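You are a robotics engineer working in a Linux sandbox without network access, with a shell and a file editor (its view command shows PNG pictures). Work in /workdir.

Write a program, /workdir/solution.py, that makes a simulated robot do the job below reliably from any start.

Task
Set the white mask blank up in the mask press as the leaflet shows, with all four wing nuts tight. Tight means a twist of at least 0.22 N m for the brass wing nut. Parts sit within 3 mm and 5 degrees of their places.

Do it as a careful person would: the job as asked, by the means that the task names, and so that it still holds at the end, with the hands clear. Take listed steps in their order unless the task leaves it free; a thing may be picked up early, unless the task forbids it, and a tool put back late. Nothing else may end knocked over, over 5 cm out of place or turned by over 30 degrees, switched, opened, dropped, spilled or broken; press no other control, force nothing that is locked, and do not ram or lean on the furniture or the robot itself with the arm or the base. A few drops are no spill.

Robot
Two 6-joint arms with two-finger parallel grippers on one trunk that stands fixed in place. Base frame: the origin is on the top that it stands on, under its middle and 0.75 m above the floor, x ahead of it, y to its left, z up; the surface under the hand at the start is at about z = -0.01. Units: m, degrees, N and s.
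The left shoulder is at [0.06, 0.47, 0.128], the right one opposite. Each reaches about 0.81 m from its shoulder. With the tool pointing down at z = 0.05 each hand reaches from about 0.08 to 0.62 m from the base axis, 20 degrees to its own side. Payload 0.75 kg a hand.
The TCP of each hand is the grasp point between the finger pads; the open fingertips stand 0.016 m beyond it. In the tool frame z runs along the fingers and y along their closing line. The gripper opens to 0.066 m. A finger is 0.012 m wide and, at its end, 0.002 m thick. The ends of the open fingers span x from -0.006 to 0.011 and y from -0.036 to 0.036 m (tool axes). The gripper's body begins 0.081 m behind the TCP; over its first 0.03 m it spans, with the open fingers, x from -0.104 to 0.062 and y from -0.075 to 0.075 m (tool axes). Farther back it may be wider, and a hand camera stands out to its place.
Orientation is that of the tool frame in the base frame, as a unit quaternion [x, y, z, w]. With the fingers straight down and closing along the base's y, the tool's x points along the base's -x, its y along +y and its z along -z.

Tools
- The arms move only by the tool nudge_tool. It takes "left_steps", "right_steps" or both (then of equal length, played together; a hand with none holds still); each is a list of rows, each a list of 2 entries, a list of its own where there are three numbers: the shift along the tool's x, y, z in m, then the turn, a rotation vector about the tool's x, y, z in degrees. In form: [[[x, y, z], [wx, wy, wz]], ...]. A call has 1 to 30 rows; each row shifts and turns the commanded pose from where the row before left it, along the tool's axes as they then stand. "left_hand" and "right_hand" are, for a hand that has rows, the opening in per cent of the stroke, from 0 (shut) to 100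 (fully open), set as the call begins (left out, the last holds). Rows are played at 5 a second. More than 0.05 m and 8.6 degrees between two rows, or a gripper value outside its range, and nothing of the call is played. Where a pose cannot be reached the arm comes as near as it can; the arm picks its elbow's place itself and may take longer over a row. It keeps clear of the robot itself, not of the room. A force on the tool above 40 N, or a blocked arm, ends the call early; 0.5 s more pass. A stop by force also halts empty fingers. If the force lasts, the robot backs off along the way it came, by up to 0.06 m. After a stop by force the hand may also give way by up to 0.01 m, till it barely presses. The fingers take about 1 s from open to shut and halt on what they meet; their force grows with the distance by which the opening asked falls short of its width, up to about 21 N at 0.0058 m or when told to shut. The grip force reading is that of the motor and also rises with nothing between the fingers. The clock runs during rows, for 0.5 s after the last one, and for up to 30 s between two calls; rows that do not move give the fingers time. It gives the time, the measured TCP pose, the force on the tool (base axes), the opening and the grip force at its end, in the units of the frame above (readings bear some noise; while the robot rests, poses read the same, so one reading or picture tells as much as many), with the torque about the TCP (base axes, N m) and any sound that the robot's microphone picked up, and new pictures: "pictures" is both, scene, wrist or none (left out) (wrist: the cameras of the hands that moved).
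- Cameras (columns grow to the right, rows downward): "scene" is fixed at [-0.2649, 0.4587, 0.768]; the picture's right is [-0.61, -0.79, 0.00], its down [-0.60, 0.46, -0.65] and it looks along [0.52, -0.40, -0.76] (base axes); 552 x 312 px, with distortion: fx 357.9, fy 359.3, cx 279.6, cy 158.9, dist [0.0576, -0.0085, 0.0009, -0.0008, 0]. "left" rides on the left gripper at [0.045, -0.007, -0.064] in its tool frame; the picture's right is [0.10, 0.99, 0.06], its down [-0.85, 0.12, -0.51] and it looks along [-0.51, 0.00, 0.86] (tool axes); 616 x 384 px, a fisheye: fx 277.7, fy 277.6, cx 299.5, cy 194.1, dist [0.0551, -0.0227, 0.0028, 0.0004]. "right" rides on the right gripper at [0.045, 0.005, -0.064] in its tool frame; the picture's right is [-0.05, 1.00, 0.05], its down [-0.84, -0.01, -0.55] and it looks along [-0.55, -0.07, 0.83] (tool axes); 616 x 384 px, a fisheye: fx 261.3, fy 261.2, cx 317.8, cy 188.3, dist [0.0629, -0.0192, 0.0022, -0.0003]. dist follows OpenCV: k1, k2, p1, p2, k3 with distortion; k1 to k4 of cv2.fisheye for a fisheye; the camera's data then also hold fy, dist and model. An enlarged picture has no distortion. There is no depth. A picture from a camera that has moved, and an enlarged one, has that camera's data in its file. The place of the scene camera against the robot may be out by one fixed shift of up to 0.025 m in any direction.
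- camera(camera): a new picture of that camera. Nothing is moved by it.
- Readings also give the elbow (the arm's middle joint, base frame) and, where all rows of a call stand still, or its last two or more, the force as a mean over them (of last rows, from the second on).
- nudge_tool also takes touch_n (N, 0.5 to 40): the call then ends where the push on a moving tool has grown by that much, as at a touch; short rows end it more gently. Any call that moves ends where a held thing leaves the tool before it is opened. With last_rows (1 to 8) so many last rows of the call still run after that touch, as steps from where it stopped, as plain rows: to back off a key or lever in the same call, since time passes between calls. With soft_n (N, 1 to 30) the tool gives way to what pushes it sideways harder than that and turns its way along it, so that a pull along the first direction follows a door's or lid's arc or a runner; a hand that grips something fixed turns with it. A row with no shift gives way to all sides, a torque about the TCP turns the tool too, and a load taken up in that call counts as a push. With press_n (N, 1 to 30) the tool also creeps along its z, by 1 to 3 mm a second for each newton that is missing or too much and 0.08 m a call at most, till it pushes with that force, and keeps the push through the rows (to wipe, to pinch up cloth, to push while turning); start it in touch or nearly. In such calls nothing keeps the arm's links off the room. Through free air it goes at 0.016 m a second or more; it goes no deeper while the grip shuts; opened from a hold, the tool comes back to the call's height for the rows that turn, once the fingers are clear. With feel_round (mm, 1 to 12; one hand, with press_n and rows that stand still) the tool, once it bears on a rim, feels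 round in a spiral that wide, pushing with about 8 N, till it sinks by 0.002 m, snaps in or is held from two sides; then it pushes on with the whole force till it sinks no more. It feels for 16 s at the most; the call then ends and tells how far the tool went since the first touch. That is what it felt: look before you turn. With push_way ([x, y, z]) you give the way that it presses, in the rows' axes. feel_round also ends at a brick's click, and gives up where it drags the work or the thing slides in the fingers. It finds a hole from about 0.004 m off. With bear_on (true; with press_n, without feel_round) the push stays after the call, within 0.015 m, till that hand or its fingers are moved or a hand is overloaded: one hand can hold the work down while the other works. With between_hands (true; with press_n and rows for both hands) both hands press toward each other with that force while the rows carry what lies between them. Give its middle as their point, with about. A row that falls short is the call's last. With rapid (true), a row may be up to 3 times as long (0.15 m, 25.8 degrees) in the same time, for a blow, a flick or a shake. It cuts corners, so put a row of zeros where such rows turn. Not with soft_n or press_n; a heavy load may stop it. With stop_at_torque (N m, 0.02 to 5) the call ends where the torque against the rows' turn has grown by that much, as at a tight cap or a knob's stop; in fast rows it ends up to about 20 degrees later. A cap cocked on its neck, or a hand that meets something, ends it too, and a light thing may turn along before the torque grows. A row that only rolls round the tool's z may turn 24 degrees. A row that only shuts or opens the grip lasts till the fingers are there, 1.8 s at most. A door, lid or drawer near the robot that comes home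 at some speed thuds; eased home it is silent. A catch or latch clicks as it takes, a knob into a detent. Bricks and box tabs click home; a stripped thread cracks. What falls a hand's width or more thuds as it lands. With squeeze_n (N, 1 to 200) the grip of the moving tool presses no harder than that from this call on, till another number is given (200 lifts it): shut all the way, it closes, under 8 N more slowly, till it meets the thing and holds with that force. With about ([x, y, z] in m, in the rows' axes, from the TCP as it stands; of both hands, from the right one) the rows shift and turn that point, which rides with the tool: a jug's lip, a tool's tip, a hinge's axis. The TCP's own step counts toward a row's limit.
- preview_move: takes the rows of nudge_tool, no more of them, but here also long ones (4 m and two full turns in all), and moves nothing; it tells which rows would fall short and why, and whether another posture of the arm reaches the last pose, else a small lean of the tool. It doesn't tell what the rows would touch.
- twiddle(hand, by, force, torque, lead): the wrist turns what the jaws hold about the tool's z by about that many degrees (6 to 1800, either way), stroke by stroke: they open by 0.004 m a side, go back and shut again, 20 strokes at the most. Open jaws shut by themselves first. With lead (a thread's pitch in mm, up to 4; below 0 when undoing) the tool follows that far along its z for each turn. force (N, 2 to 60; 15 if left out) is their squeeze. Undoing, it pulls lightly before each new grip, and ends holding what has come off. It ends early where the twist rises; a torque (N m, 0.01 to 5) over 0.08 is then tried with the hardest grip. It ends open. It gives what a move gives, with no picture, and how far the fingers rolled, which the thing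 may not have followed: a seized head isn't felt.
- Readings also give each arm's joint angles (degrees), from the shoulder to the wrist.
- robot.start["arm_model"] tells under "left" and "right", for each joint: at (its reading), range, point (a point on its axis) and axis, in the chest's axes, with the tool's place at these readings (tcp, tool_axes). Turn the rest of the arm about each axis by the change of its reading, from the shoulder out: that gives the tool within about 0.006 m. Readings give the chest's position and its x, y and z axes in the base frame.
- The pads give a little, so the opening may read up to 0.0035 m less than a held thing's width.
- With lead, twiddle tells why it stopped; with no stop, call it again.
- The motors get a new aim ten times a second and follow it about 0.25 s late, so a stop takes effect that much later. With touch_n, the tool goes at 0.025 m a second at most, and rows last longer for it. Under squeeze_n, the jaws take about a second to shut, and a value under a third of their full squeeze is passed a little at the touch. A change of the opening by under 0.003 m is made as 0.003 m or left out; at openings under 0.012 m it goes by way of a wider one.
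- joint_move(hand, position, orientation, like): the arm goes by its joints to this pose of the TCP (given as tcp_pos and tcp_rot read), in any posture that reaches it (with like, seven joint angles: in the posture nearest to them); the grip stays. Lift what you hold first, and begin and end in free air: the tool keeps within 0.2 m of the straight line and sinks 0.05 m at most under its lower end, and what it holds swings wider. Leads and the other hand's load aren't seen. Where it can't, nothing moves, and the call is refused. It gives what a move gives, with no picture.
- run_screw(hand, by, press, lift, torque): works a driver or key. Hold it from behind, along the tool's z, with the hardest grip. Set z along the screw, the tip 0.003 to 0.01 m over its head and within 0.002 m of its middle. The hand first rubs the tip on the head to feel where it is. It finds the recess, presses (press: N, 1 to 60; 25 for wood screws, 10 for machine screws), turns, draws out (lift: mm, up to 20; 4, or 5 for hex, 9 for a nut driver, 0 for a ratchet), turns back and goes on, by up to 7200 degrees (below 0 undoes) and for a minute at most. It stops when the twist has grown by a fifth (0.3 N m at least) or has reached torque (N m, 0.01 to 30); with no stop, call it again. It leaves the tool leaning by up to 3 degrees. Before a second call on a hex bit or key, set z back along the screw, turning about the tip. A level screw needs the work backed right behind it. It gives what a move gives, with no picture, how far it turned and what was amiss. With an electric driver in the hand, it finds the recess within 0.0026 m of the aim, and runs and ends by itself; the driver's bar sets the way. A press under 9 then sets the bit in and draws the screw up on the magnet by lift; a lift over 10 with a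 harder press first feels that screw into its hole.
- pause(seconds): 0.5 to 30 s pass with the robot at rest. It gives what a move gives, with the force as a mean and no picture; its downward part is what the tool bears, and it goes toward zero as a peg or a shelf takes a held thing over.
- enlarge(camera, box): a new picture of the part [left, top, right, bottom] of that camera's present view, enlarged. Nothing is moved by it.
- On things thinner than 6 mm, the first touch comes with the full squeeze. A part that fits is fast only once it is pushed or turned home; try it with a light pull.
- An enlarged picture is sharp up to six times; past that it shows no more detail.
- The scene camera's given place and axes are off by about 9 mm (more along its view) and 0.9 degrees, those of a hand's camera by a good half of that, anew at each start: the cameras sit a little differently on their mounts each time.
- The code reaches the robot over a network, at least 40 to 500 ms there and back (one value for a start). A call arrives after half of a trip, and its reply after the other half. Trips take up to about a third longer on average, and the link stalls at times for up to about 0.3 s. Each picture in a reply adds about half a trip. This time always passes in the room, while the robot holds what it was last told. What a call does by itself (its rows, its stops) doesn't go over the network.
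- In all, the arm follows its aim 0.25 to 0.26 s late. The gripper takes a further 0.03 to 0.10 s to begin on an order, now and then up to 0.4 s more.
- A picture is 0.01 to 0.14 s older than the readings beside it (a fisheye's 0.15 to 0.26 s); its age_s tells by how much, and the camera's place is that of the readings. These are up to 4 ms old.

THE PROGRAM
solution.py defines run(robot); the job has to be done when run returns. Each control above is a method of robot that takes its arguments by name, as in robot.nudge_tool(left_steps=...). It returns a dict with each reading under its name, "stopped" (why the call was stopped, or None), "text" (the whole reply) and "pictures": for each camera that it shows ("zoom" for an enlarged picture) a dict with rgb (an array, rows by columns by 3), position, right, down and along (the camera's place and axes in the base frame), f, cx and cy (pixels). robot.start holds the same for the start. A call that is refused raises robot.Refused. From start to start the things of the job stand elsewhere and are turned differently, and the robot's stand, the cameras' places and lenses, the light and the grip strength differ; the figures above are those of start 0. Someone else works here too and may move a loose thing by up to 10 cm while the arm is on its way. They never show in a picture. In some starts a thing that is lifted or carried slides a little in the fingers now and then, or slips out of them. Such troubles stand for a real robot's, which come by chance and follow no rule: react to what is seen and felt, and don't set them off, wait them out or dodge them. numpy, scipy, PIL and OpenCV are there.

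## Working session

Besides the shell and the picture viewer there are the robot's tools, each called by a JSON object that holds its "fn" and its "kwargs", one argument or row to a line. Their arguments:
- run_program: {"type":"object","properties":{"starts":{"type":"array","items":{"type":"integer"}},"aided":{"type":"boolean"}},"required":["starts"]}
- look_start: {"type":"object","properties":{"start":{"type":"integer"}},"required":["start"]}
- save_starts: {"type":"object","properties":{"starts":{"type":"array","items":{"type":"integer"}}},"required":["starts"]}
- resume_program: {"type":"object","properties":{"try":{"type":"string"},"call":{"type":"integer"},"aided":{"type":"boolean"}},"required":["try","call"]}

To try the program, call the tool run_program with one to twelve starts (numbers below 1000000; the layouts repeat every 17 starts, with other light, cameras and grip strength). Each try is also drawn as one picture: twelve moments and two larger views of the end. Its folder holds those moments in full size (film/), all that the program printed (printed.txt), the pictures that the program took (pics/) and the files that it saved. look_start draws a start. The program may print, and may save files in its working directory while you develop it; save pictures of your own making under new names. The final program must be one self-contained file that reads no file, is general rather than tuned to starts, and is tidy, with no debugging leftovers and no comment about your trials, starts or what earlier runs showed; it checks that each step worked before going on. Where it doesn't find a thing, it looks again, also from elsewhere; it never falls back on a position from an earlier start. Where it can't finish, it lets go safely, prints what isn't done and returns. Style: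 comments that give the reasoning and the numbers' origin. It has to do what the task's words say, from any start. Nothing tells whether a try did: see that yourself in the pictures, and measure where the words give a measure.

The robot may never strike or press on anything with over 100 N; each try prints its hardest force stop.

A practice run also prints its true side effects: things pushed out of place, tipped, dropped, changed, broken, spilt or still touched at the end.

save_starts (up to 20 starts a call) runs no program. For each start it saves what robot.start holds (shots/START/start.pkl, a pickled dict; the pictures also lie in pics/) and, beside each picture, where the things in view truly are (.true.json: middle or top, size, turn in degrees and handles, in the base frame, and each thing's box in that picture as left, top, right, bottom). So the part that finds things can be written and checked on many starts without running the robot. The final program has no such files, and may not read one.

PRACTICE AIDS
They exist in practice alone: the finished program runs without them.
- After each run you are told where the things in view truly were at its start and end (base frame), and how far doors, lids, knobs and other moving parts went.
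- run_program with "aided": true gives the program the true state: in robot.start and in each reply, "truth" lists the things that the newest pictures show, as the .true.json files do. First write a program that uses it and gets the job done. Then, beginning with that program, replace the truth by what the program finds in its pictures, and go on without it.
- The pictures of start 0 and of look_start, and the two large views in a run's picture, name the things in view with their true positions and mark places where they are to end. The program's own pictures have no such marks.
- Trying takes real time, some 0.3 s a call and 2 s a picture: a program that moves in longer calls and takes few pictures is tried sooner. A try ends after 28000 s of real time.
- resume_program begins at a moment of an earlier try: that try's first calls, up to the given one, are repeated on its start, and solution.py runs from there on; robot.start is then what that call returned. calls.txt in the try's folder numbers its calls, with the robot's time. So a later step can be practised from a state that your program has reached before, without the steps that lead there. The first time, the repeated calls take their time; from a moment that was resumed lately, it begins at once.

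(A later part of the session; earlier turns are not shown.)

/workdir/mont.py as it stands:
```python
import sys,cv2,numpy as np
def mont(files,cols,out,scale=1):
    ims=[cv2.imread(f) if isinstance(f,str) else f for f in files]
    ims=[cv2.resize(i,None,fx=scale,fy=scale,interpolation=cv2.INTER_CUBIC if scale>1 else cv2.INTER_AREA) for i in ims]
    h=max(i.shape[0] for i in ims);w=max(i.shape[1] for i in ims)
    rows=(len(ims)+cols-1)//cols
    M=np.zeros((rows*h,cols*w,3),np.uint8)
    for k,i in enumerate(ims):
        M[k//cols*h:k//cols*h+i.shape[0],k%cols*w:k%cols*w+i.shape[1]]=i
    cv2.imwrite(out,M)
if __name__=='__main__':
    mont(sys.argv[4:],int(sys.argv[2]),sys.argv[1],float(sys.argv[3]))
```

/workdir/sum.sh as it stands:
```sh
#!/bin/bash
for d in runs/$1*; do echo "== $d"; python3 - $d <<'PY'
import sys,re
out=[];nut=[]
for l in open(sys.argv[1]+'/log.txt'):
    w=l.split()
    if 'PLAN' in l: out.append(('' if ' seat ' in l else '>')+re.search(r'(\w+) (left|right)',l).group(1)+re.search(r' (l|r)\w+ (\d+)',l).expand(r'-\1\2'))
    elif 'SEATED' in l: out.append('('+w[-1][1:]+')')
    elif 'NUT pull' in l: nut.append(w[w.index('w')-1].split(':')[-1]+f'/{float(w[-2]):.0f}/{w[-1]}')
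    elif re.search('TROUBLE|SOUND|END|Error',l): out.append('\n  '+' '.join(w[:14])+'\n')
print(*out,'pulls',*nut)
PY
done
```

{"fn": "run_program", "kwargs": {
  "starts": [53,40,38,34],
  "aided": true
}}

```text
start 53: the program ran to its end; ended at 2254 s after 1761 calls; force stops 0; side effects: none; picture: runs/029_start53/film.png
truly, at the start (base frame, m): mask press middle [0.314, 0.038, 0.055], turned -83.0 degrees; red eye block middle [0.205, 0.182, 0.027], turned -17.0 degrees; red eye block middle [0.263, 0.335, 0.027], turned 122.0 degrees; white mask blank middle [0.371, 0.305, 0.023], turned 130.0 degrees; wooden top mould middle [0.378, -0.187, 0.036], turned 105.0 degrees; blue clamp bar middle [0.3, -0.239, 0.007], turned -174.0 degrees; blue clamp bar middle [0.205, -0.239, 0.006], turned -50.0 degrees; black collar middle [0.278, 0.24, 0.006], turned 134.0 degrees; black collar middle [0.316, 0.461, -0.003], turned -36.0 degrees; black collar middle [0.174, 0.119, -0.003], turned -133.0 degrees; black collar middle [0.232, 0.402, 0.006], turned -138.0 degrees; brass wing nut middle [0.17, 0.235, 0.003], turned -68.0 degrees; brass wing nut middle [0.283, 0.409, 0.011], turned 107.0 degrees; brass wing nut middle [0.176, 0.362, 0.011], turned -158.0 degrees; brass wing nut middle [0.497, -0.236, -0.001], turned -73.0 degrees; press project board middle [0.323, 0.049, -0.003], turned -86.0 degrees
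truly, at the end (base frame, m): mask press middle [0.312, 0.039, 0.055], turned -83.0 degrees; red eye block middle [0.304, 0.074, 0.045], turned -93.0 degrees; red eye block middle [0.313, 0.002, 0.045], turned 108.0 degrees; white mask blank middle [0.316, 0.039, 0.047], turned -83.0 degrees; wooden top mould middle [0.312, 0.039, 0.062], turned -83.0 degrees; blue clamp bar middle [0.321, -0.035, 0.081], turned -83.0 degrees; blue clamp bar middle [0.303, 0.113, 0.082], turned -83.0 degrees; black collar middle [0.238, 0.106, 0.092], turned -152.0 degrees; black collar middle [0.37, 0.12, 0.092], turned 118.0 degrees; black collar middle [0.387, -0.027, 0.092], turned -159.0 degrees; black collar middle [0.254, -0.043, 0.092], turned 30.0 degrees; brass wing nut middle [0.254, -0.043, 0.106], turned -8.0 degrees; brass wing nut middle [0.237, 0.105, 0.106], turned -11.0 degrees; brass wing nut middle [0.371, 0.121, 0.106], turned 170.0 degrees; brass wing nut middle [0.388, -0.027, 0.106], turned 142.0 degrees; purple ribbon reel middle [0.192, -0.701, 0.001], turned -86.0 degrees
   !! stop stopped in row 8 (left hand): the torque grew by the amount asked; the commanded pose is now the measured one []
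   !! stop stopped in row 2 (left hand): the held thing left the tool; the commanded pose is now the measured one []
   !! stop stopped in row 2 (left hand): the held thing left the tool; the commanded pose is now the measured one []
   !! stop stopped in row 7 (left hand): the torque grew by the amount asked; the commanded pose is now the measured one []
   !! stop stopped in row 2 (left hand): the held thing left the tool; the commanded pose is now the measured one []
   !! stop stopped in row 5 (right hand): the torque grew by the amount asked; the commanded pose is now the measured one []
   !! stop stopped in row 2 (right hand): the held thing left the tool; the commanded pose is now the measured one []
   !! stop stopped in row 4 (right hand): the torque grew by the amount asked; the commanded pose is now the measured one []
   !! stop stopped in row 2 (right hand): the held thing left the tool; the commanded pose is now the measured one []
   !! stop stopped in row 2 (left hand): the held thing left the tool; the commanded pose is now the measured one []
   !! stop stopped in row 2 (left hand): the held thing left the tool; the commanded pose is now the measured one []
The mask is in the press and all four wing nuts are tight.

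start 40: the program ran to its end; ended at 2582 s after 2951 calls; force stops 0; side effects: none; picture: runs/029_start40/film.png
truly, at the start (base frame, m): mask press middle [0.292, -0.064, 0.066], turned -93.0 degrees; red eye block middle [0.237, 0.118, 0.035], turned 135.0 degrees; red eye block middle [0.134, -0.039, 0.009], turned -103.0 degrees; white mask blank middle [0.354, 0.194, 0.031], turned 88.0 degrees; wooden top mould middle [0.366, -0.307, 0.045], turned 99.0 degrees; blue clamp bar middle [0.256, -0.349, 0.014], turned -178.0 degrees; blue clamp bar middle [0.212, -0.336, 0.014], turned -178.0 degrees; black collar middle [0.17, -0.154, 0.009], turned 75.0 degrees; black collar middle [0.154, 0.318, 0.005], turned 127.0 degrees; black collar middle [0.213, 0.345, 0.005], turned -146.0 degrees; black collar middle [0.231, 0.285, 0.013], turned 34.0 degrees; brass wing nut middle [0.439, 0.192, 0.01], turned -83.0 degrees; brass wing nut middle [0.239, 0.192, 0.019], turned 166.0 degrees; brass wing nut middle [0.363, 0.335, 0.01], turned 143.0 degrees; brass wing nut middle [0.158, -0.236, 0.007], turned -88.0 degrees; press project board middle [0.301, -0.062, 0.004], turned -88.0 degrees
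truly, at the end (base frame, m): mask press middle [0.292, -0.064, 0.066], turned -93.0 degrees; red eye block middle [0.289, -0.025, 0.055], turned -103.0 degrees; red eye block middle [0.285, -0.102, 0.055], turned -84.0 degrees; white mask blank middle [0.296, -0.064, 0.057], turned -93.0 degrees; wooden top mould middle [0.291, -0.064, 0.073], turned -93.0 degrees; blue clamp bar middle [0.286, -0.143, 0.093], turned 86.0 degrees; blue clamp bar middle [0.297, 0.016, 0.093], turned -93.0 degrees; black collar middle [0.358, -0.148, 0.104], turned -12.0 degrees; black collar middle [0.216, -0.14, 0.104], turned -38.0 degrees; black collar middle [0.367, 0.011, 0.104], turned -26.0 degrees; black collar middle [0.225, 0.02, 0.104], turned 152.0 degrees; brass wing nut middle [0.367, 0.011, 0.12], turned -77.0 degrees; brass wing nut middle [0.225, 0.02, 0.12], turned 99.0 degrees; brass wing nut middle [0.216, -0.139, 0.12], turned 70.0 degrees; brass wing nut middle [0.358, -0.147, 0.12], turned 37.0 degrees; purple ribbon reel middle [0.16, -0.808, 0.008], turned -87.0 degrees
   !! stop stopped in row 12 (right hand): the torque grew by the amount asked; the commanded pose is now the measured one []
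   !! stop stopped in row 2 (right hand): the held thing left the tool; the commanded pose is now the measured one []
   !! stop stopped in row 2 (right hand): the held thing left the tool; the commanded pose is now the measured one []
   !! stop stopped in row 14 (left hand): the torque grew by the amount asked; the commanded pose is now the measured one []
   !! stop stopped in row 2 (left hand): the held thing left the tool; the commanded pose is now the measured one []
   !! stop stopped in row 16 (left hand): the torque grew by the amount asked; the commanded pose is now the measured one []
   !! stop stopped in row 2 (left hand): the held thing left the tool; the commanded pose is now the measured one []
   !! stop stopped in row 13 (right hand): the torque grew by the amount asked; the commanded pose is now the measured one []
   !! stop stopped in row 2 (right hand): the held thing left the tool; the commanded pose is now the measured one []
   !! stop stopped in row 2 (right hand): the held thing left the tool; the commanded pose is now the measured one []
   !! stop stopped in row 2 (left hand): the held thing left the tool; the commanded pose is now the measured one []
The mask is in the press and all four wing nuts are tight.

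start 38: the program ran to its end; ended at 2330 s after 1750 calls; force stops 0; side effects: none; picture: runs/029_start38/film.png
truly, at the start (base frame, m): mask press middle [0.267, -0.055, 0.06], turned -10.0 degrees; red eye block middle [0.25, 0.117, 0.03], turned 47.0 degrees; red eye block middle [0.256, 0.168, 0.03], turned -167.0 degrees; white mask blank middle [0.387, 0.336, 0.022], turned 118.0 degrees; wooden top mould middle [0.412, -0.338, 0.036], turned -86.0 degrees; blue clamp bar middle [0.273, -0.316, 0.01], turned -2.0 degrees; blue clamp bar middle [0.211, -0.327, 0.01], turned 176.0 degrees; black collar middle [0.173, 0.142, 0.009], turned 102.0 degrees; black collar middle [0.158, 0.225, 0.0], turned 136.0 degrees; black collar middle [0.238, 0.209, 0.009], turned 175.0 degrees; black collar middle [0.161, 0.353, 0.0], turned -41.0 degrees; brass wing nut middle [0.309, 0.198, 0.015], turned 10.0 degrees; brass wing nut middle [0.295, 0.308, 0.015], turned 56.0 degrees; brass wing nut middle [0.257, 0.356, 0.006], turned -128.0 degrees; brass wing nut middle [0.286, 0.059, 0.015], turned -49.0 degrees; press project board middle [0.301, -0.042, 0.0], turned -90.0 degrees
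truly, at the end (base frame, m): mask press middle [0.267, -0.055, 0.06], turned -10.0 degrees; red eye block middle [0.23, -0.052, 0.05], turned -22.0 degrees; red eye block middle [0.304, -0.065, 0.05], turned 0.0 degrees; white mask blank middle [0.268, -0.051, 0.052], turned -10.0 degrees; wooden top mould middle [0.267, -0.055, 0.067], turned -10.0 degrees; blue clamp bar middle [0.191, -0.041, 0.088], turned -10.0 degrees; blue clamp bar middle [0.343, -0.069, 0.087], turned 170.0 degrees; black collar middle [0.203, 0.028, 0.098], turned 167.0 degrees; black collar middle [0.331, -0.137, 0.098], turned 67.0 degrees; black collar middle [0.355, 0.001, 0.098], turned -40.0 degrees; black collar middle [0.179, -0.109, 0.098], turned 129.0 degrees; brass wing nut middle [0.203, 0.027, 0.113], turned 126.0 degrees; brass wing nut middle [0.355, 0.0, 0.113], turned -167.0 degrees; brass wing nut middle [0.179, -0.11, 0.113], turned 124.0 degrees; brass wing nut middle [0.331, -0.137, 0.113], turned 41.0 degrees; purple ribbon reel middle [0.121, -0.782, 0.003], turned -90.0 degrees
   !! stop stopped in row 14 (right hand): the torque grew by the amount asked; the commanded pose is now the measured one []
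   !! stop stopped in row 2 (right hand): the held thing left the tool; the commanded pose is now the measured one []
   !! stop stopped in row 9 (right hand): the torque grew by the amount asked; the commanded pose is now the measured one []
   !! stop stopped in row 2 (right hand): the held thing left the tool; the commanded pose is now the measured one []
   !! stop stopped in row 6 (left hand): the torque grew by the amount asked; the commanded pose is now the measured one []
   !! stop stopped in row 2 (left hand): the held thing left the tool; the commanded pose is now the measured one []
   !! stop stopped in row 15 (right hand): the torque grew by the amount asked; the commanded pose is now the measured one []
   !! stop stopped in row 2 (right hand): the held thing left the tool; the commanded pose is now the measured one []
   !! stop stopped in row 2 (right hand): the held thing left the tool; the commanded pose is now the measured one []
The mask is in the press and all four wing nuts are tight.

start 34: the program ran to its end; ended at 1728 s after 1344 calls; force stops 0; side effects: none; picture: runs/029_start34/film.png
truly, at the start (base frame, m): mask press middle [0.257, 0.002, 0.054], turned 178.0 degrees; red eye block middle [0.222, 0.169, 0.024], turned 154.0 degrees; red eye block middle [0.201, 0.378, 0.016], turned 141.0 degrees; white mask blank middle [0.357, 0.313, 0.017], turned -105.0 degrees; wooden top mould middle [0.388, -0.271, 0.034], turned 96.0 degrees; blue clamp bar middle [0.307, -0.32, 0.004], turned -168.0 degrees; blue clamp bar middle [0.244, -0.371, 0.004], turned 4.0 degrees; black collar middle [0.198, 0.207, 0.003], turned -37.0 degrees; black collar middle [0.138, 0.21, -0.005], turned -84.0 degrees;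 black collar middle [0.125, 0.338, -0.001], turned 96.0 degrees; black collar middle [0.159, 0.318, 0.003], turned -149.0 degrees; brass wing nut middle [0.173, 0.125, 0.009], turned 59.0 degrees; brass wing nut middle [0.245, 0.243, 0.009], turned 140.0 degrees; brass wing nut middle [0.23, 0.348, 0.009], turned -26.0 degrees; brass wing nut middle [0.181, -0.207, 0.0], turned -62.0 degrees; press project board middle [0.306, -0.025, -0.006], turned -84.0 degrees
truly, at the end (base frame, m): mask press middle [0.257, 0.001, 0.054], turned 177.0 degrees; red eye block middle [0.22, 0.006, 0.043], turned 7.0 degrees; red eye block middle [0.294, 0.003, 0.043], turned 166.0 degrees; wooden top mould middle [0.258, 0.001, 0.061], turned 177.0 degrees; blue clamp bar middle [0.181, 0.004, 0.08], turned 177.0 degrees; blue clamp bar middle [0.334, -0.003, 0.08], turned -2.0 degrees; black collar middle [0.185, 0.072, 0.091], turned -174.0 degrees; black collar middle [0.179, -0.064, 0.091], turned -175.0 degrees; black collar middle [0.125, 0.338, -0.001], turned 96.0 degrees; black collar middle [0.336, 0.066, 0.091], turned 83.0 degrees; brass wing nut middle [0.173, 0.125, 0.009], turned 59.0 degrees; brass wing nut middle [0.245, 0.242, 0.009], turned 140.0 degrees; brass wing nut middle [0.23, 0.348, 0.009], turned -26.0 degrees; brass wing nut middle [0.181, -0.207, 0.0], turned -62.0 degrees; purple ribbon reel middle [0.203, -0.779, -0.002], turned -84.0 degrees; blue gem packet middle [0.108, -0.784, -0.002], turned -78.0 degrees
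Stopped: no collar was found within reach.
Not done: placing a collar, placing a wing nut, placing a wing nut, placing a wing nut, placing a wing nut, tightening the wing nuts.
```

```bash
cd /workdir; ./sum.sh 029 | grep -v "^ *$" | cut -c1-420; grep "FOUND collar" runs/029_start34/log.txt | cut -c1-120 | head -8; grep "rec_lar" runs/029_start34/log.txt | grep " \[ *1[12].\.[0-9]* *3[234]" | cut -c1-130 | head -8
```

```text
== runs/029_start34
block-l1 (.67) block-l1 
  263s c186 TROUBLE not in 24.24
  321s c215 TROUBLE not in 24.71
  374s c241 TROUBLE not in 25.03
  378s c242 TROUBLE the eye block does not go in
 (.33) (.52) (.53) block-l1 (.70) mask-l1 (.92) mould-r1 (.85) bar-r1 (.98) bar-r1 (.97) collar-l1 (.83) collar-l1 (.82) collar-l7 (.85) 
  783s c584 TROUBLE no collar was found within reach
  828s c631 TROUBLE no collar was found within reach
  872s c673 TROUBLE no collar was found within reach
  916s c717 TROUBLE no collar was found within reach
  959s c759 TROUBLE no collar was found within reach
  1002s c801 TROUBLE no collar was found within reach
  1049s c847 TROUBLE no collar was found within reach
  1095s c889 TROUBLE no collar was found within reach
  1139s c930 TROUBLE no collar was found within reach
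  1182s c970 TROUBLE no collar was found within reach
  1226s c1012 TROUBLE no collar was found within reach
  1267s c1053 TROUBLE no collar was found within reach
  1309s c1095 TROUBLE no collar was found within reach
  1352s c1137 TROUBLE no collar was found within reach
  1394s c1176 TROUBLE no collar was found within reach
  1439s c1216 TROUBLE no collar was found within reach
  1486s c1261 TROUBLE no collar was found within reach
  1528s c1300 TROUBLE no collar was found within reach
  1572s c1341 TROUBLE no collar was found within reach
  1574s c1344 END cpu 54.84
 pulls
== runs/029_start38
block-l1 (.84) block-l2 (.87) mask-l2 (.94) mould-r1 (.86) bar-r1 (.97) bar-r1 (.97) collar-l1 (.87) collar-l1 (.87) collar-l2 (.96) collar-l9 (.93) nut-l1 (.90) nut-l1 (.89) nut-l4 (.94) nut-l8 (.93) 
  2847s c1750 END cpu 47.00
 pulls 0.50/53/6.93 0.45/1/6.61 0.48/10/6.62 0.47/2/6.86 0.76/1/6.94 0.49/5/6.63 0.60/2/6.62
== runs/029_start40
block-l1 (.66) >block-l12 >block-l10 block-r1 (.77) mask-l2 
  627s c1356 TROUBLE the left arm has no clear way
 (.24) (.23) (.22) mask-l2 (.88) mould-r1 (.86) bar-r1 (.97) bar-r1 (.91) collar-l1 (.79) collar-l1 (.79) collar-l3 (.93) collar-r7 (.91) nut-l1 (.87) nut-l1 (.88) nut-l5 (.84) >nut-r13 nut-r1 (.90) 
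  3150s c2951 END cpu 78.31
 pulls 0.48/19/7.14 0.50/6/6.96 0.49/4/6.95 0.46/5/7.05 0.78/0/7.14 0.78/3/6.97 0.48/1/6.95
== runs/029_start53
block-l1 (.83) block-l1 (.84) mask-l1 
  297s c210 TROUBLE not in 22.41
  340s c234 TROUBLE not in 22.38
  383s c257 TROUBLE not in 22.48
  387s c258 TROUBLE the mask does not go in
 (.22) (.22) (.22) mask-l1 (.81) mould-r2 (.93) bar-r1 (.98) bar-r7 
  582s c403 TROUBLE the clamp bar is no longer where it was
 bar-r9 (.95) collar-l1 (.89) collar-l1 (.84) collar-l1 (.87) collar-l3 (.91) nut-l1 (.86) nut-l1 (.88) nut-l7 (.88) >nut-r13 >nut-r10 
  1007s c785 TROUBLE the wing nut is no longer where it was
 >nut-r11 
  1026s c802 TROUBLE the wing nut is no longer where it was
 >nut-r12 >nut-r10 
  1080s c845 TROUBLE the wing nut is no longer where it was
 >nut-r11 
  1100s c862 TROUBLE the wing nut is no longer where it was
 >nut-r12 nut-r1 (.86) 
  2682s c1761 END cpu 71.70
 pulls 0.48/3/5.79 0.45/10/5.79 0.45/6/5.79 0.79/1/5.88 0.59/2/5.80 0.45/3/5.80
  98s c69 FOUND collar [162.74 315.1    3.77] [162.8 315.1  -0.9] yaw 0.4 tilt 0.3
  99s c71 FOUND collar [142.19 206.66  -5.78] [142.2 206.6 -10.5] yaw -6.8 tilt 0.7
 101s c73 FOUND collar [202.35 203.48   2.17] [202.4 203.4  -2.6] yaw 2.7 tilt 0.7
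 103s c75 FOUND collar [129.25 335.67  -1.12] [124.6 335.2  -1.1] yaw 96.0 tilt 90.0
 828s c629 FOUND collar [128.66 335.39  -1.99] [124.  334.9  -1.9] yaw 95.8 tilt 90.8
 871s c672 FOUND collar [128.96 335.21  -1.88] [124.3 334.7  -1.8] yaw 95.8 tilt 90.9
 916s c716 FOUND collar [128.83 334.92  -3.  ] [124.1 334.4  -2.9] yaw 96.0 tilt 90.9
 959s c758 FOUND collar [128.65 335.41  -0.83] [124.  334.9  -0.7] yaw 95.8 tilt 91.1
 103s c75 v28 rec_lar[0.94_0.92_0.36_0.37] l score 0.94 n 59 [124.6 335.2  -1.1] yaw 96.0 tilt 90.0
 828s c629 v139 rec_lar[0.97_0.97_0.43_0.42] l score 0.97 n 59 [124.  334.9  -1.9] yaw 95.8 tilt 90.8
 871s c672 v155 rec_lar[0.98_0.96_0.42_0.45] l score 0.98 n 59 [124.3 334.7  -1.8] yaw 95.8 tilt 90.9
 916s c716 v172 rec_lar[0.95_0.44_0.45_0.41] l score 0.95 n 58 [124.1 334.4  -2.9] yaw 96.0 tilt 90.9
 959s c758 v188 rec_lar[0.96_0.98_0.43_0.43] l score 0.98 n 59 [124.  334.9  -0.7] yaw 95.8 tilt 91.1
1002s c800 v204 rec_lar[0.98_0.59_0.43_0.43] l score 0.98 n 59 [124.3 335.1  -1.5] yaw 95.8 tilt 91.1
1049s c846 v222 rec_lar[0.99_0.98_0.46_0.43] l score 0.99 n 59 [124.1 334.9  -1.8] yaw 95.8 tilt 90.9
1095s c888 v238 rec_lar[0.96_0.96_0.43_0.43] l score 0.96 n 58 [124.2 334.6  -2.6] yaw 95.9 tilt 91.2
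```

```bash
cd /workdir && awk '/PLAN eye block/{n++} n==2' runs/029_start34/log.txt | head -42 | tr -s ' ' | cut -c1-110; echo ...; awk '/PLAN eye block/{n++} n==3' runs/029_start34/log.txt | grep "lower\|held\|gripped" | head -14 | tr -s ' ' | cut -c1-110
```

```text
 188s c142 PLAN eye block left 1.63 from [205. 376. 17.] to [296.8 1.1 23.5] yaw 167.3 tilt 0.3 seat w 17.88 l
 193s c146 v49 rec_ock[0.86] l score 0.86 n 150 [204.8 375.9 -9.6] yaw 140.4 tilt 0.3
 193s c146 examine [-0.3 0.25 -0.81] 0.86 [204.8 375.9 -9.6] yaw 140.4 tilt 0.3
 195s c148 settle 2 [-0.22 0.93 -0.21]
 196s c150 v50 near l score 0.74 n 165 [204.9 376. -9.5] yaw 140.4 tilt 0.4
 196s c150 examine [0.07 0.03 0.04] 0.78 [204.9 376. -9.5] yaw 140.5 tilt 0.3
 197s c152 settle 1 [-0.46 0.24 -0.42]
 199s c153 gripped 16.10 17.88 32.80
 203s c156 v51 held l score 0.71 n 140 [206.2 373.6 30.9] yaw -40.0 tilt 0.5
 203s c156 held moved [-0.61 -0.05 0.99] [-0.07 -0.18 0.31]
 214s c160 v52 held l score 0.78 n 141 [297.9 1. 76.9] yaw 167.3 tilt 0.3
 214s c160 held moved [-0. -0.11 0.24] [0.23 0.51 0.34]
 214s c160 v52 whole l score 0.81 n 318 [259.3 -0.5 0.4] yaw 177.4 tilt 0.2
 214s c160 v52 press l score 0.84 n 304 [259.3 -0.5 0.6] yaw 177.3 tilt 0.2
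 214s c160 press moved [ 0.25 -0.53 0. 0. -0. 0.02]
 218s c163 settle 3 [-0.83 -1.07 0.24]
 220s c165 v53 held l score 0.77 n 127 [285.6 4. 57.6] yaw 166.4 tilt 12.8
 220s c165 held moved [-5.88 -0.19 1.08] [ 0.22 -12.52 0.89]
 220s c165 v53 whole l score 0.82 n 314 [259.2 -0.7 0.3] yaw 177.4 tilt 0.2
 220s c165 v53 press l score 0.85 n 302 [259.2 -0.7 0.5] yaw 177.4 tilt 0.3
 220s c165 press moved [ 0.08 0.21 -0. 0. 0. 0.03]
 225s c169 settle 4 [-0.27 -0.09 -0.46]
 226s c170 lower 33.40 [ 0.12 -0.1 32.67] [ 1.7 -1.5 3.4]
 227s c171 lower 28.67 [ 0.18 -0.6 27.78] [ 0.3 -1.2 3.6]
 230s c172 lower 18.78 [ 0.37 -0.24 23.57] [-1.5 2.1 8.1]
 232s c173 lower 14.57 [ 0.31 -0.2 23.46] [-1.5 -0.3 15. ]
 234s c174 lower 14.46 [ 0.19 -0.12 23.46] [-2.9 0.9 14.4]
 236s c175 lower 14.46 [-0.03 -0.06 23.49] [-3.1 2.1 14.5]
 238s c176 lower 14.46 [-0.16 0.04 23.51] [-1.1 -1.2 14.1]
 240s c177 lower 14.46 [-0.26 0.01 23.52] [-2.2 -1.2 13.8]
 242s c178 lower 14.46 [-2.28 0.22 23.63] [-5.9 14. 8.5]
 245s c179 lower 14.46 [-2.41 0.16 23.63] [-0.7 -0.7 12.7]
 247s c180 lower 14.46 [-2.42 0.17 23.62] [-0.1 -4.1 13.1]
 251s c181 lower 14.46 [-2.52 0.16 23.63] [ 0. -2.4 11.5]
 254s c182 lower 14.46 [-2.51 0.16 23.66] [-3.4 13. 5.8]
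 257s c183 lower 14.46 [-2.5 0.27 23.63] [-4.5 14.7 7.1]
 260s c184 lower 14.46 [-2.73 0.31 23.65] [-4. 12.8 10. ]
 263s c186 v54 held l score 0.77 n 123 [299.1 0.7 41.8] yaw 167.6 tilt 0.4
 263s c186 held moved [ 0.22 0.01 -0.44] [ 0.11 -0.31 -0.4 ]
 263s c186 v54 whole l score 0.79 n 309 [259.3 -1.2 0.6] yaw 177.4 tilt 0.3
 263s c186 v54 press l score 0.84 n 276 [259.3 -1.1 0.7] yaw 177.3 tilt 0.3
 263s c186 press moved [-0.11 0.47 0. 0. -0. -0.03]
...
 427s c280 gripped 16.10 17.88 33.70
 431s c283 v69 held l score 0.76 n 144 [208.5 374.2 27.1] yaw -40.1 tilt 0.5
 431s c283 held moved [-0.51 -0.02 1.29] [-0.16 -0.11 -0.06]
 440s c286 v70 held l score 0.71 n 148 [298.1 -0.4 72. ] yaw -13.0 tilt 1.0
 440s c286 held moved [ 0.3 -0.01 0.06] [-0.05 0.88 -0.13]
 444s c290 v71 held l score 0.73 n 147 [297.7 -0.5 59.5] yaw -13.1 tilt 0.2
 444s c290 held moved [ 0.24 0.01 -0.39] [ 0.01 -0.09 0.19]
 448s c294 lower 33.37 [-0.2 -0.03 33.67] [ 1.4 -3.4 2.3]
 449s c295 lower 29.67 [-0.35 0.1 29.97] [0.1 1.8 1.9]
 450s c296 lower 20.97 [-0.49 -0.02 21.63] [0.2 0.1 3.9]
 453s c297 lower 12.63 [-0.7 -0.17 14.27] [ 6.6 -14.2 0.7]
 455s c298 lower 5.27 [-0.56 -0.12 6.33] [ 1.4 -1.2 3.1]
 456s c299 lower 4.00 [-0.2 -0.05 2.05] [ 5.2 -11.8 -1.4]
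 458s c301 v72 held l score 0.76 n 82 [296.2 0.1 20.3] yaw -12.8 tilt 1.5
```

```bash
cd /workdir && awk '/PLAN wing nut right 13/{n++} n>=1' runs/029_start53/log.txt | grep "PLAN\|rec_nut\|near\|TROUBLE\|gripped\|held r" | head -26 | tr -s ' ' | sed 's/wing nut//' | cut -c1-125
```

```text
 969s c759 PLAN  right 13.98 from [ 500. -235. 2.] to [ 442.6 -253.9 15.3] yaw -117.5 tilt 121.0 RELAY w 38.63 lean 100.00 1.
 981s c764 v158 rec_nut[0.92] r score 0.92 n 164 [ 492.8 -237.5 6.3] yaw 107.1 tilt 121.0
 984s c768 v159 near r score 0.93 n 163 [ 492.8 -237.8 6.2] yaw 107.1 tilt 121.1
 987s c771 gripped 37.80 38.63 22.00
 990s c774 v160 held r score 0.93 n 144 [ 493.7 -238.1 47.8] yaw -72.5 tilt 121.2
1000s c781 v161 rec_nut[0.91_0.43_0.38_0.35] r score 0.91 n 160 [ 443.1 -254.6 14.8] yaw -117.5 tilt 121.6
1001s c781 PLAN  right 10.52 from [ 436. -251. 10.] to [ 410. -305.7 8.1] yaw 0.0 tilt 35.0 RELAY w 38.63 lean 70.00 2.26 1.3
1007s c785 v162 rec_nut[0.38] r score 0.38 n 37 [ 443.1 -253.8 14.8] yaw -118.4 tilt 119.8
1007s c785 TROUBLE the  is no longer where it was
1021s c798 v165 rec_nut[0.93_0.41_0.39_0.20] r score 0.93 n 179 [ 443.3 -254.5 14.6] yaw -117.9 tilt 121.4
1022s c798 PLAN  right 11.49 from [ 436. -251. 9.] to [ 410. -305.7 8.1] yaw 0.0 tilt 35.0 RELAY w 38.63 lean 70.00 3.23 1.34
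1026s c802 v166 rec_nut[0.45] r score 0.45 n 45 [ 443. -253.7 14.9] yaw -117.8 tilt 120.7
1026s c802 TROUBLE the  is no longer where it was
1040s c815 v169 rec_nut[0.91_0.41_0.39_0.19] r score 0.91 n 179 [ 443. -254.4 14.6] yaw -117.9 tilt 121.4
1041s c815 PLAN  right 12.03 from [ 435. -250. 9.] to [ 410. -305.7 8.1] yaw 0.0 tilt 35.0 RELAY w 38.63 lean 80.00 1.66 1.78
1049s c820 v170 rec_nut[0.92] r score 0.92 n 164 [ 442.9 -254.1 15.1] yaw -117.8 tilt 121.7
1051s c823 v171 near r score 0.93 n 164 [ 443.2 -254.3 15. ] yaw -117.8 tilt 121.6
1055s c827 gripped 37.80 38.63 22.40
1058s c830 v172 held r score 0.93 n 145 [ 443.1 -254.8 54.7] yaw 62.0 tilt 121.2
1068s c837 v173 rec_nut[0.71_0.49_0.28_0.28] r score 0.71 n 109 [ 409.6 -302.3 15.1] yaw 176.5 tilt 120.9
1073s c841 v175 rec_nut[0.95_0.45_0.36_0.29] r score 0.95 n 178 [ 409.9 -301.7 15.8] yaw 176.4 tilt 121.1
1075s c841 PLAN  right 10.82 from [ 410. -293. 11.] to [ 410. -305.7 8.1] yaw 0.0 tilt 35.0 RELAY w 38.63 lean 70.00 2.56 1.3
1080s c845 v176 rec_nut[0.37] r score 0.37 n 36 [ 410.2 -300.8 14.7] yaw 176.5 tilt 119.7
1080s c845 TROUBLE the  is no longer where it was
1095s c858 v179 rec_nut[0.95_0.50_0.36_0.25] r score 0.95 n 179 [ 409.7 -301.6 15.4] yaw 176.4 tilt 121.1
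1096s c858 PLAN  right 11.81 from [ 410. -293. 10.] to [ 410. -305.7 8.1] yaw 0.0 tilt 35.0 RELAY w 38.63 lean 70.00 3.55 1.3
```

```bash
cd /workdir && ./py mont.py tmp/m.png 4 0.55 runs/029_start53/o162* runs/029_start53/o170* runs/029_start53/o173* runs/029_start34/o139*
```

```text
(no output)
```

View /workdir/tmp/m.png

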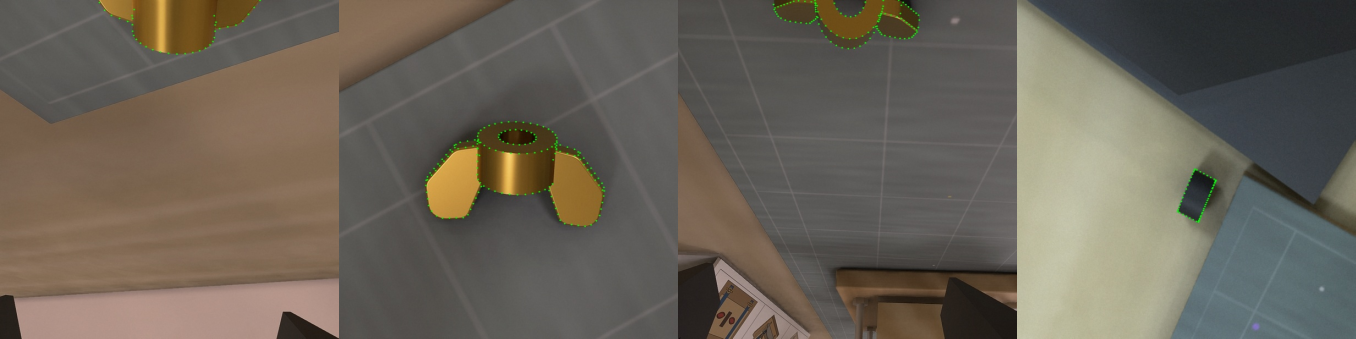

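```bash
cd /workdir && for f in runs/02[4-9]*/log.txt; do awk -v f=$f '/PLAN/{m=0} /PLAN mask/{m=1; for(i=1;i<=NF;i++) if($i=="lean") printf "\n%s lean %s:", substr(f,6,11), $(i+1)} m&&/gripped/{printf " w%s F%s",$4,$6} m&&/held moved/{gsub(/[\[\]]/," "); printf " %.0f",$(NF-1)}' $f; done
```

```text
024_start26 lean 0.00: w48.20 F8.30 1 0 0
024_start29 lean 0.00: w49.00 F6.00 -0 -0 -0
027_start45 lean 10.00: w47.90 F7.40 -4
027_start45 lean 10.00: w48.60 F6.00 -2
027_start45 lean 10.00: w47.30 F7.50 -0
027_start45 lean 10.00: w48.30 F8.30 -1
027_start45 lean 30.00: w47.30 F8.20 -26
028_start36 lean 0.00: w48.30 F7.00 2 -0 0 0
028_start45 lean 30.00: w47.60 F8.80 -22
028_start45 lean 10.00: w47.90 F7.80 7
028_start45 lean 30.00: w50.80 F7.10 -12 -0 -0 0
029_start34 lean 0.00: w48.30 F9.30 -0 -0 0 -0
029_start38 lean 10.00: w50.60 F9.30 0 0 0 0
029_start40 lean 10.00: w50.80 F8.00 6
029_start40 lean 10.00: w50.20 F8.00 -1 -0 -0 -0
029_start53 lean 0.00: w49.10 F6.50 3 -0 0 -0 -0 0 -0 -0 0 0
029_start53 lean 0.00: w48.40 F6.80 -0 0 0 -0
```

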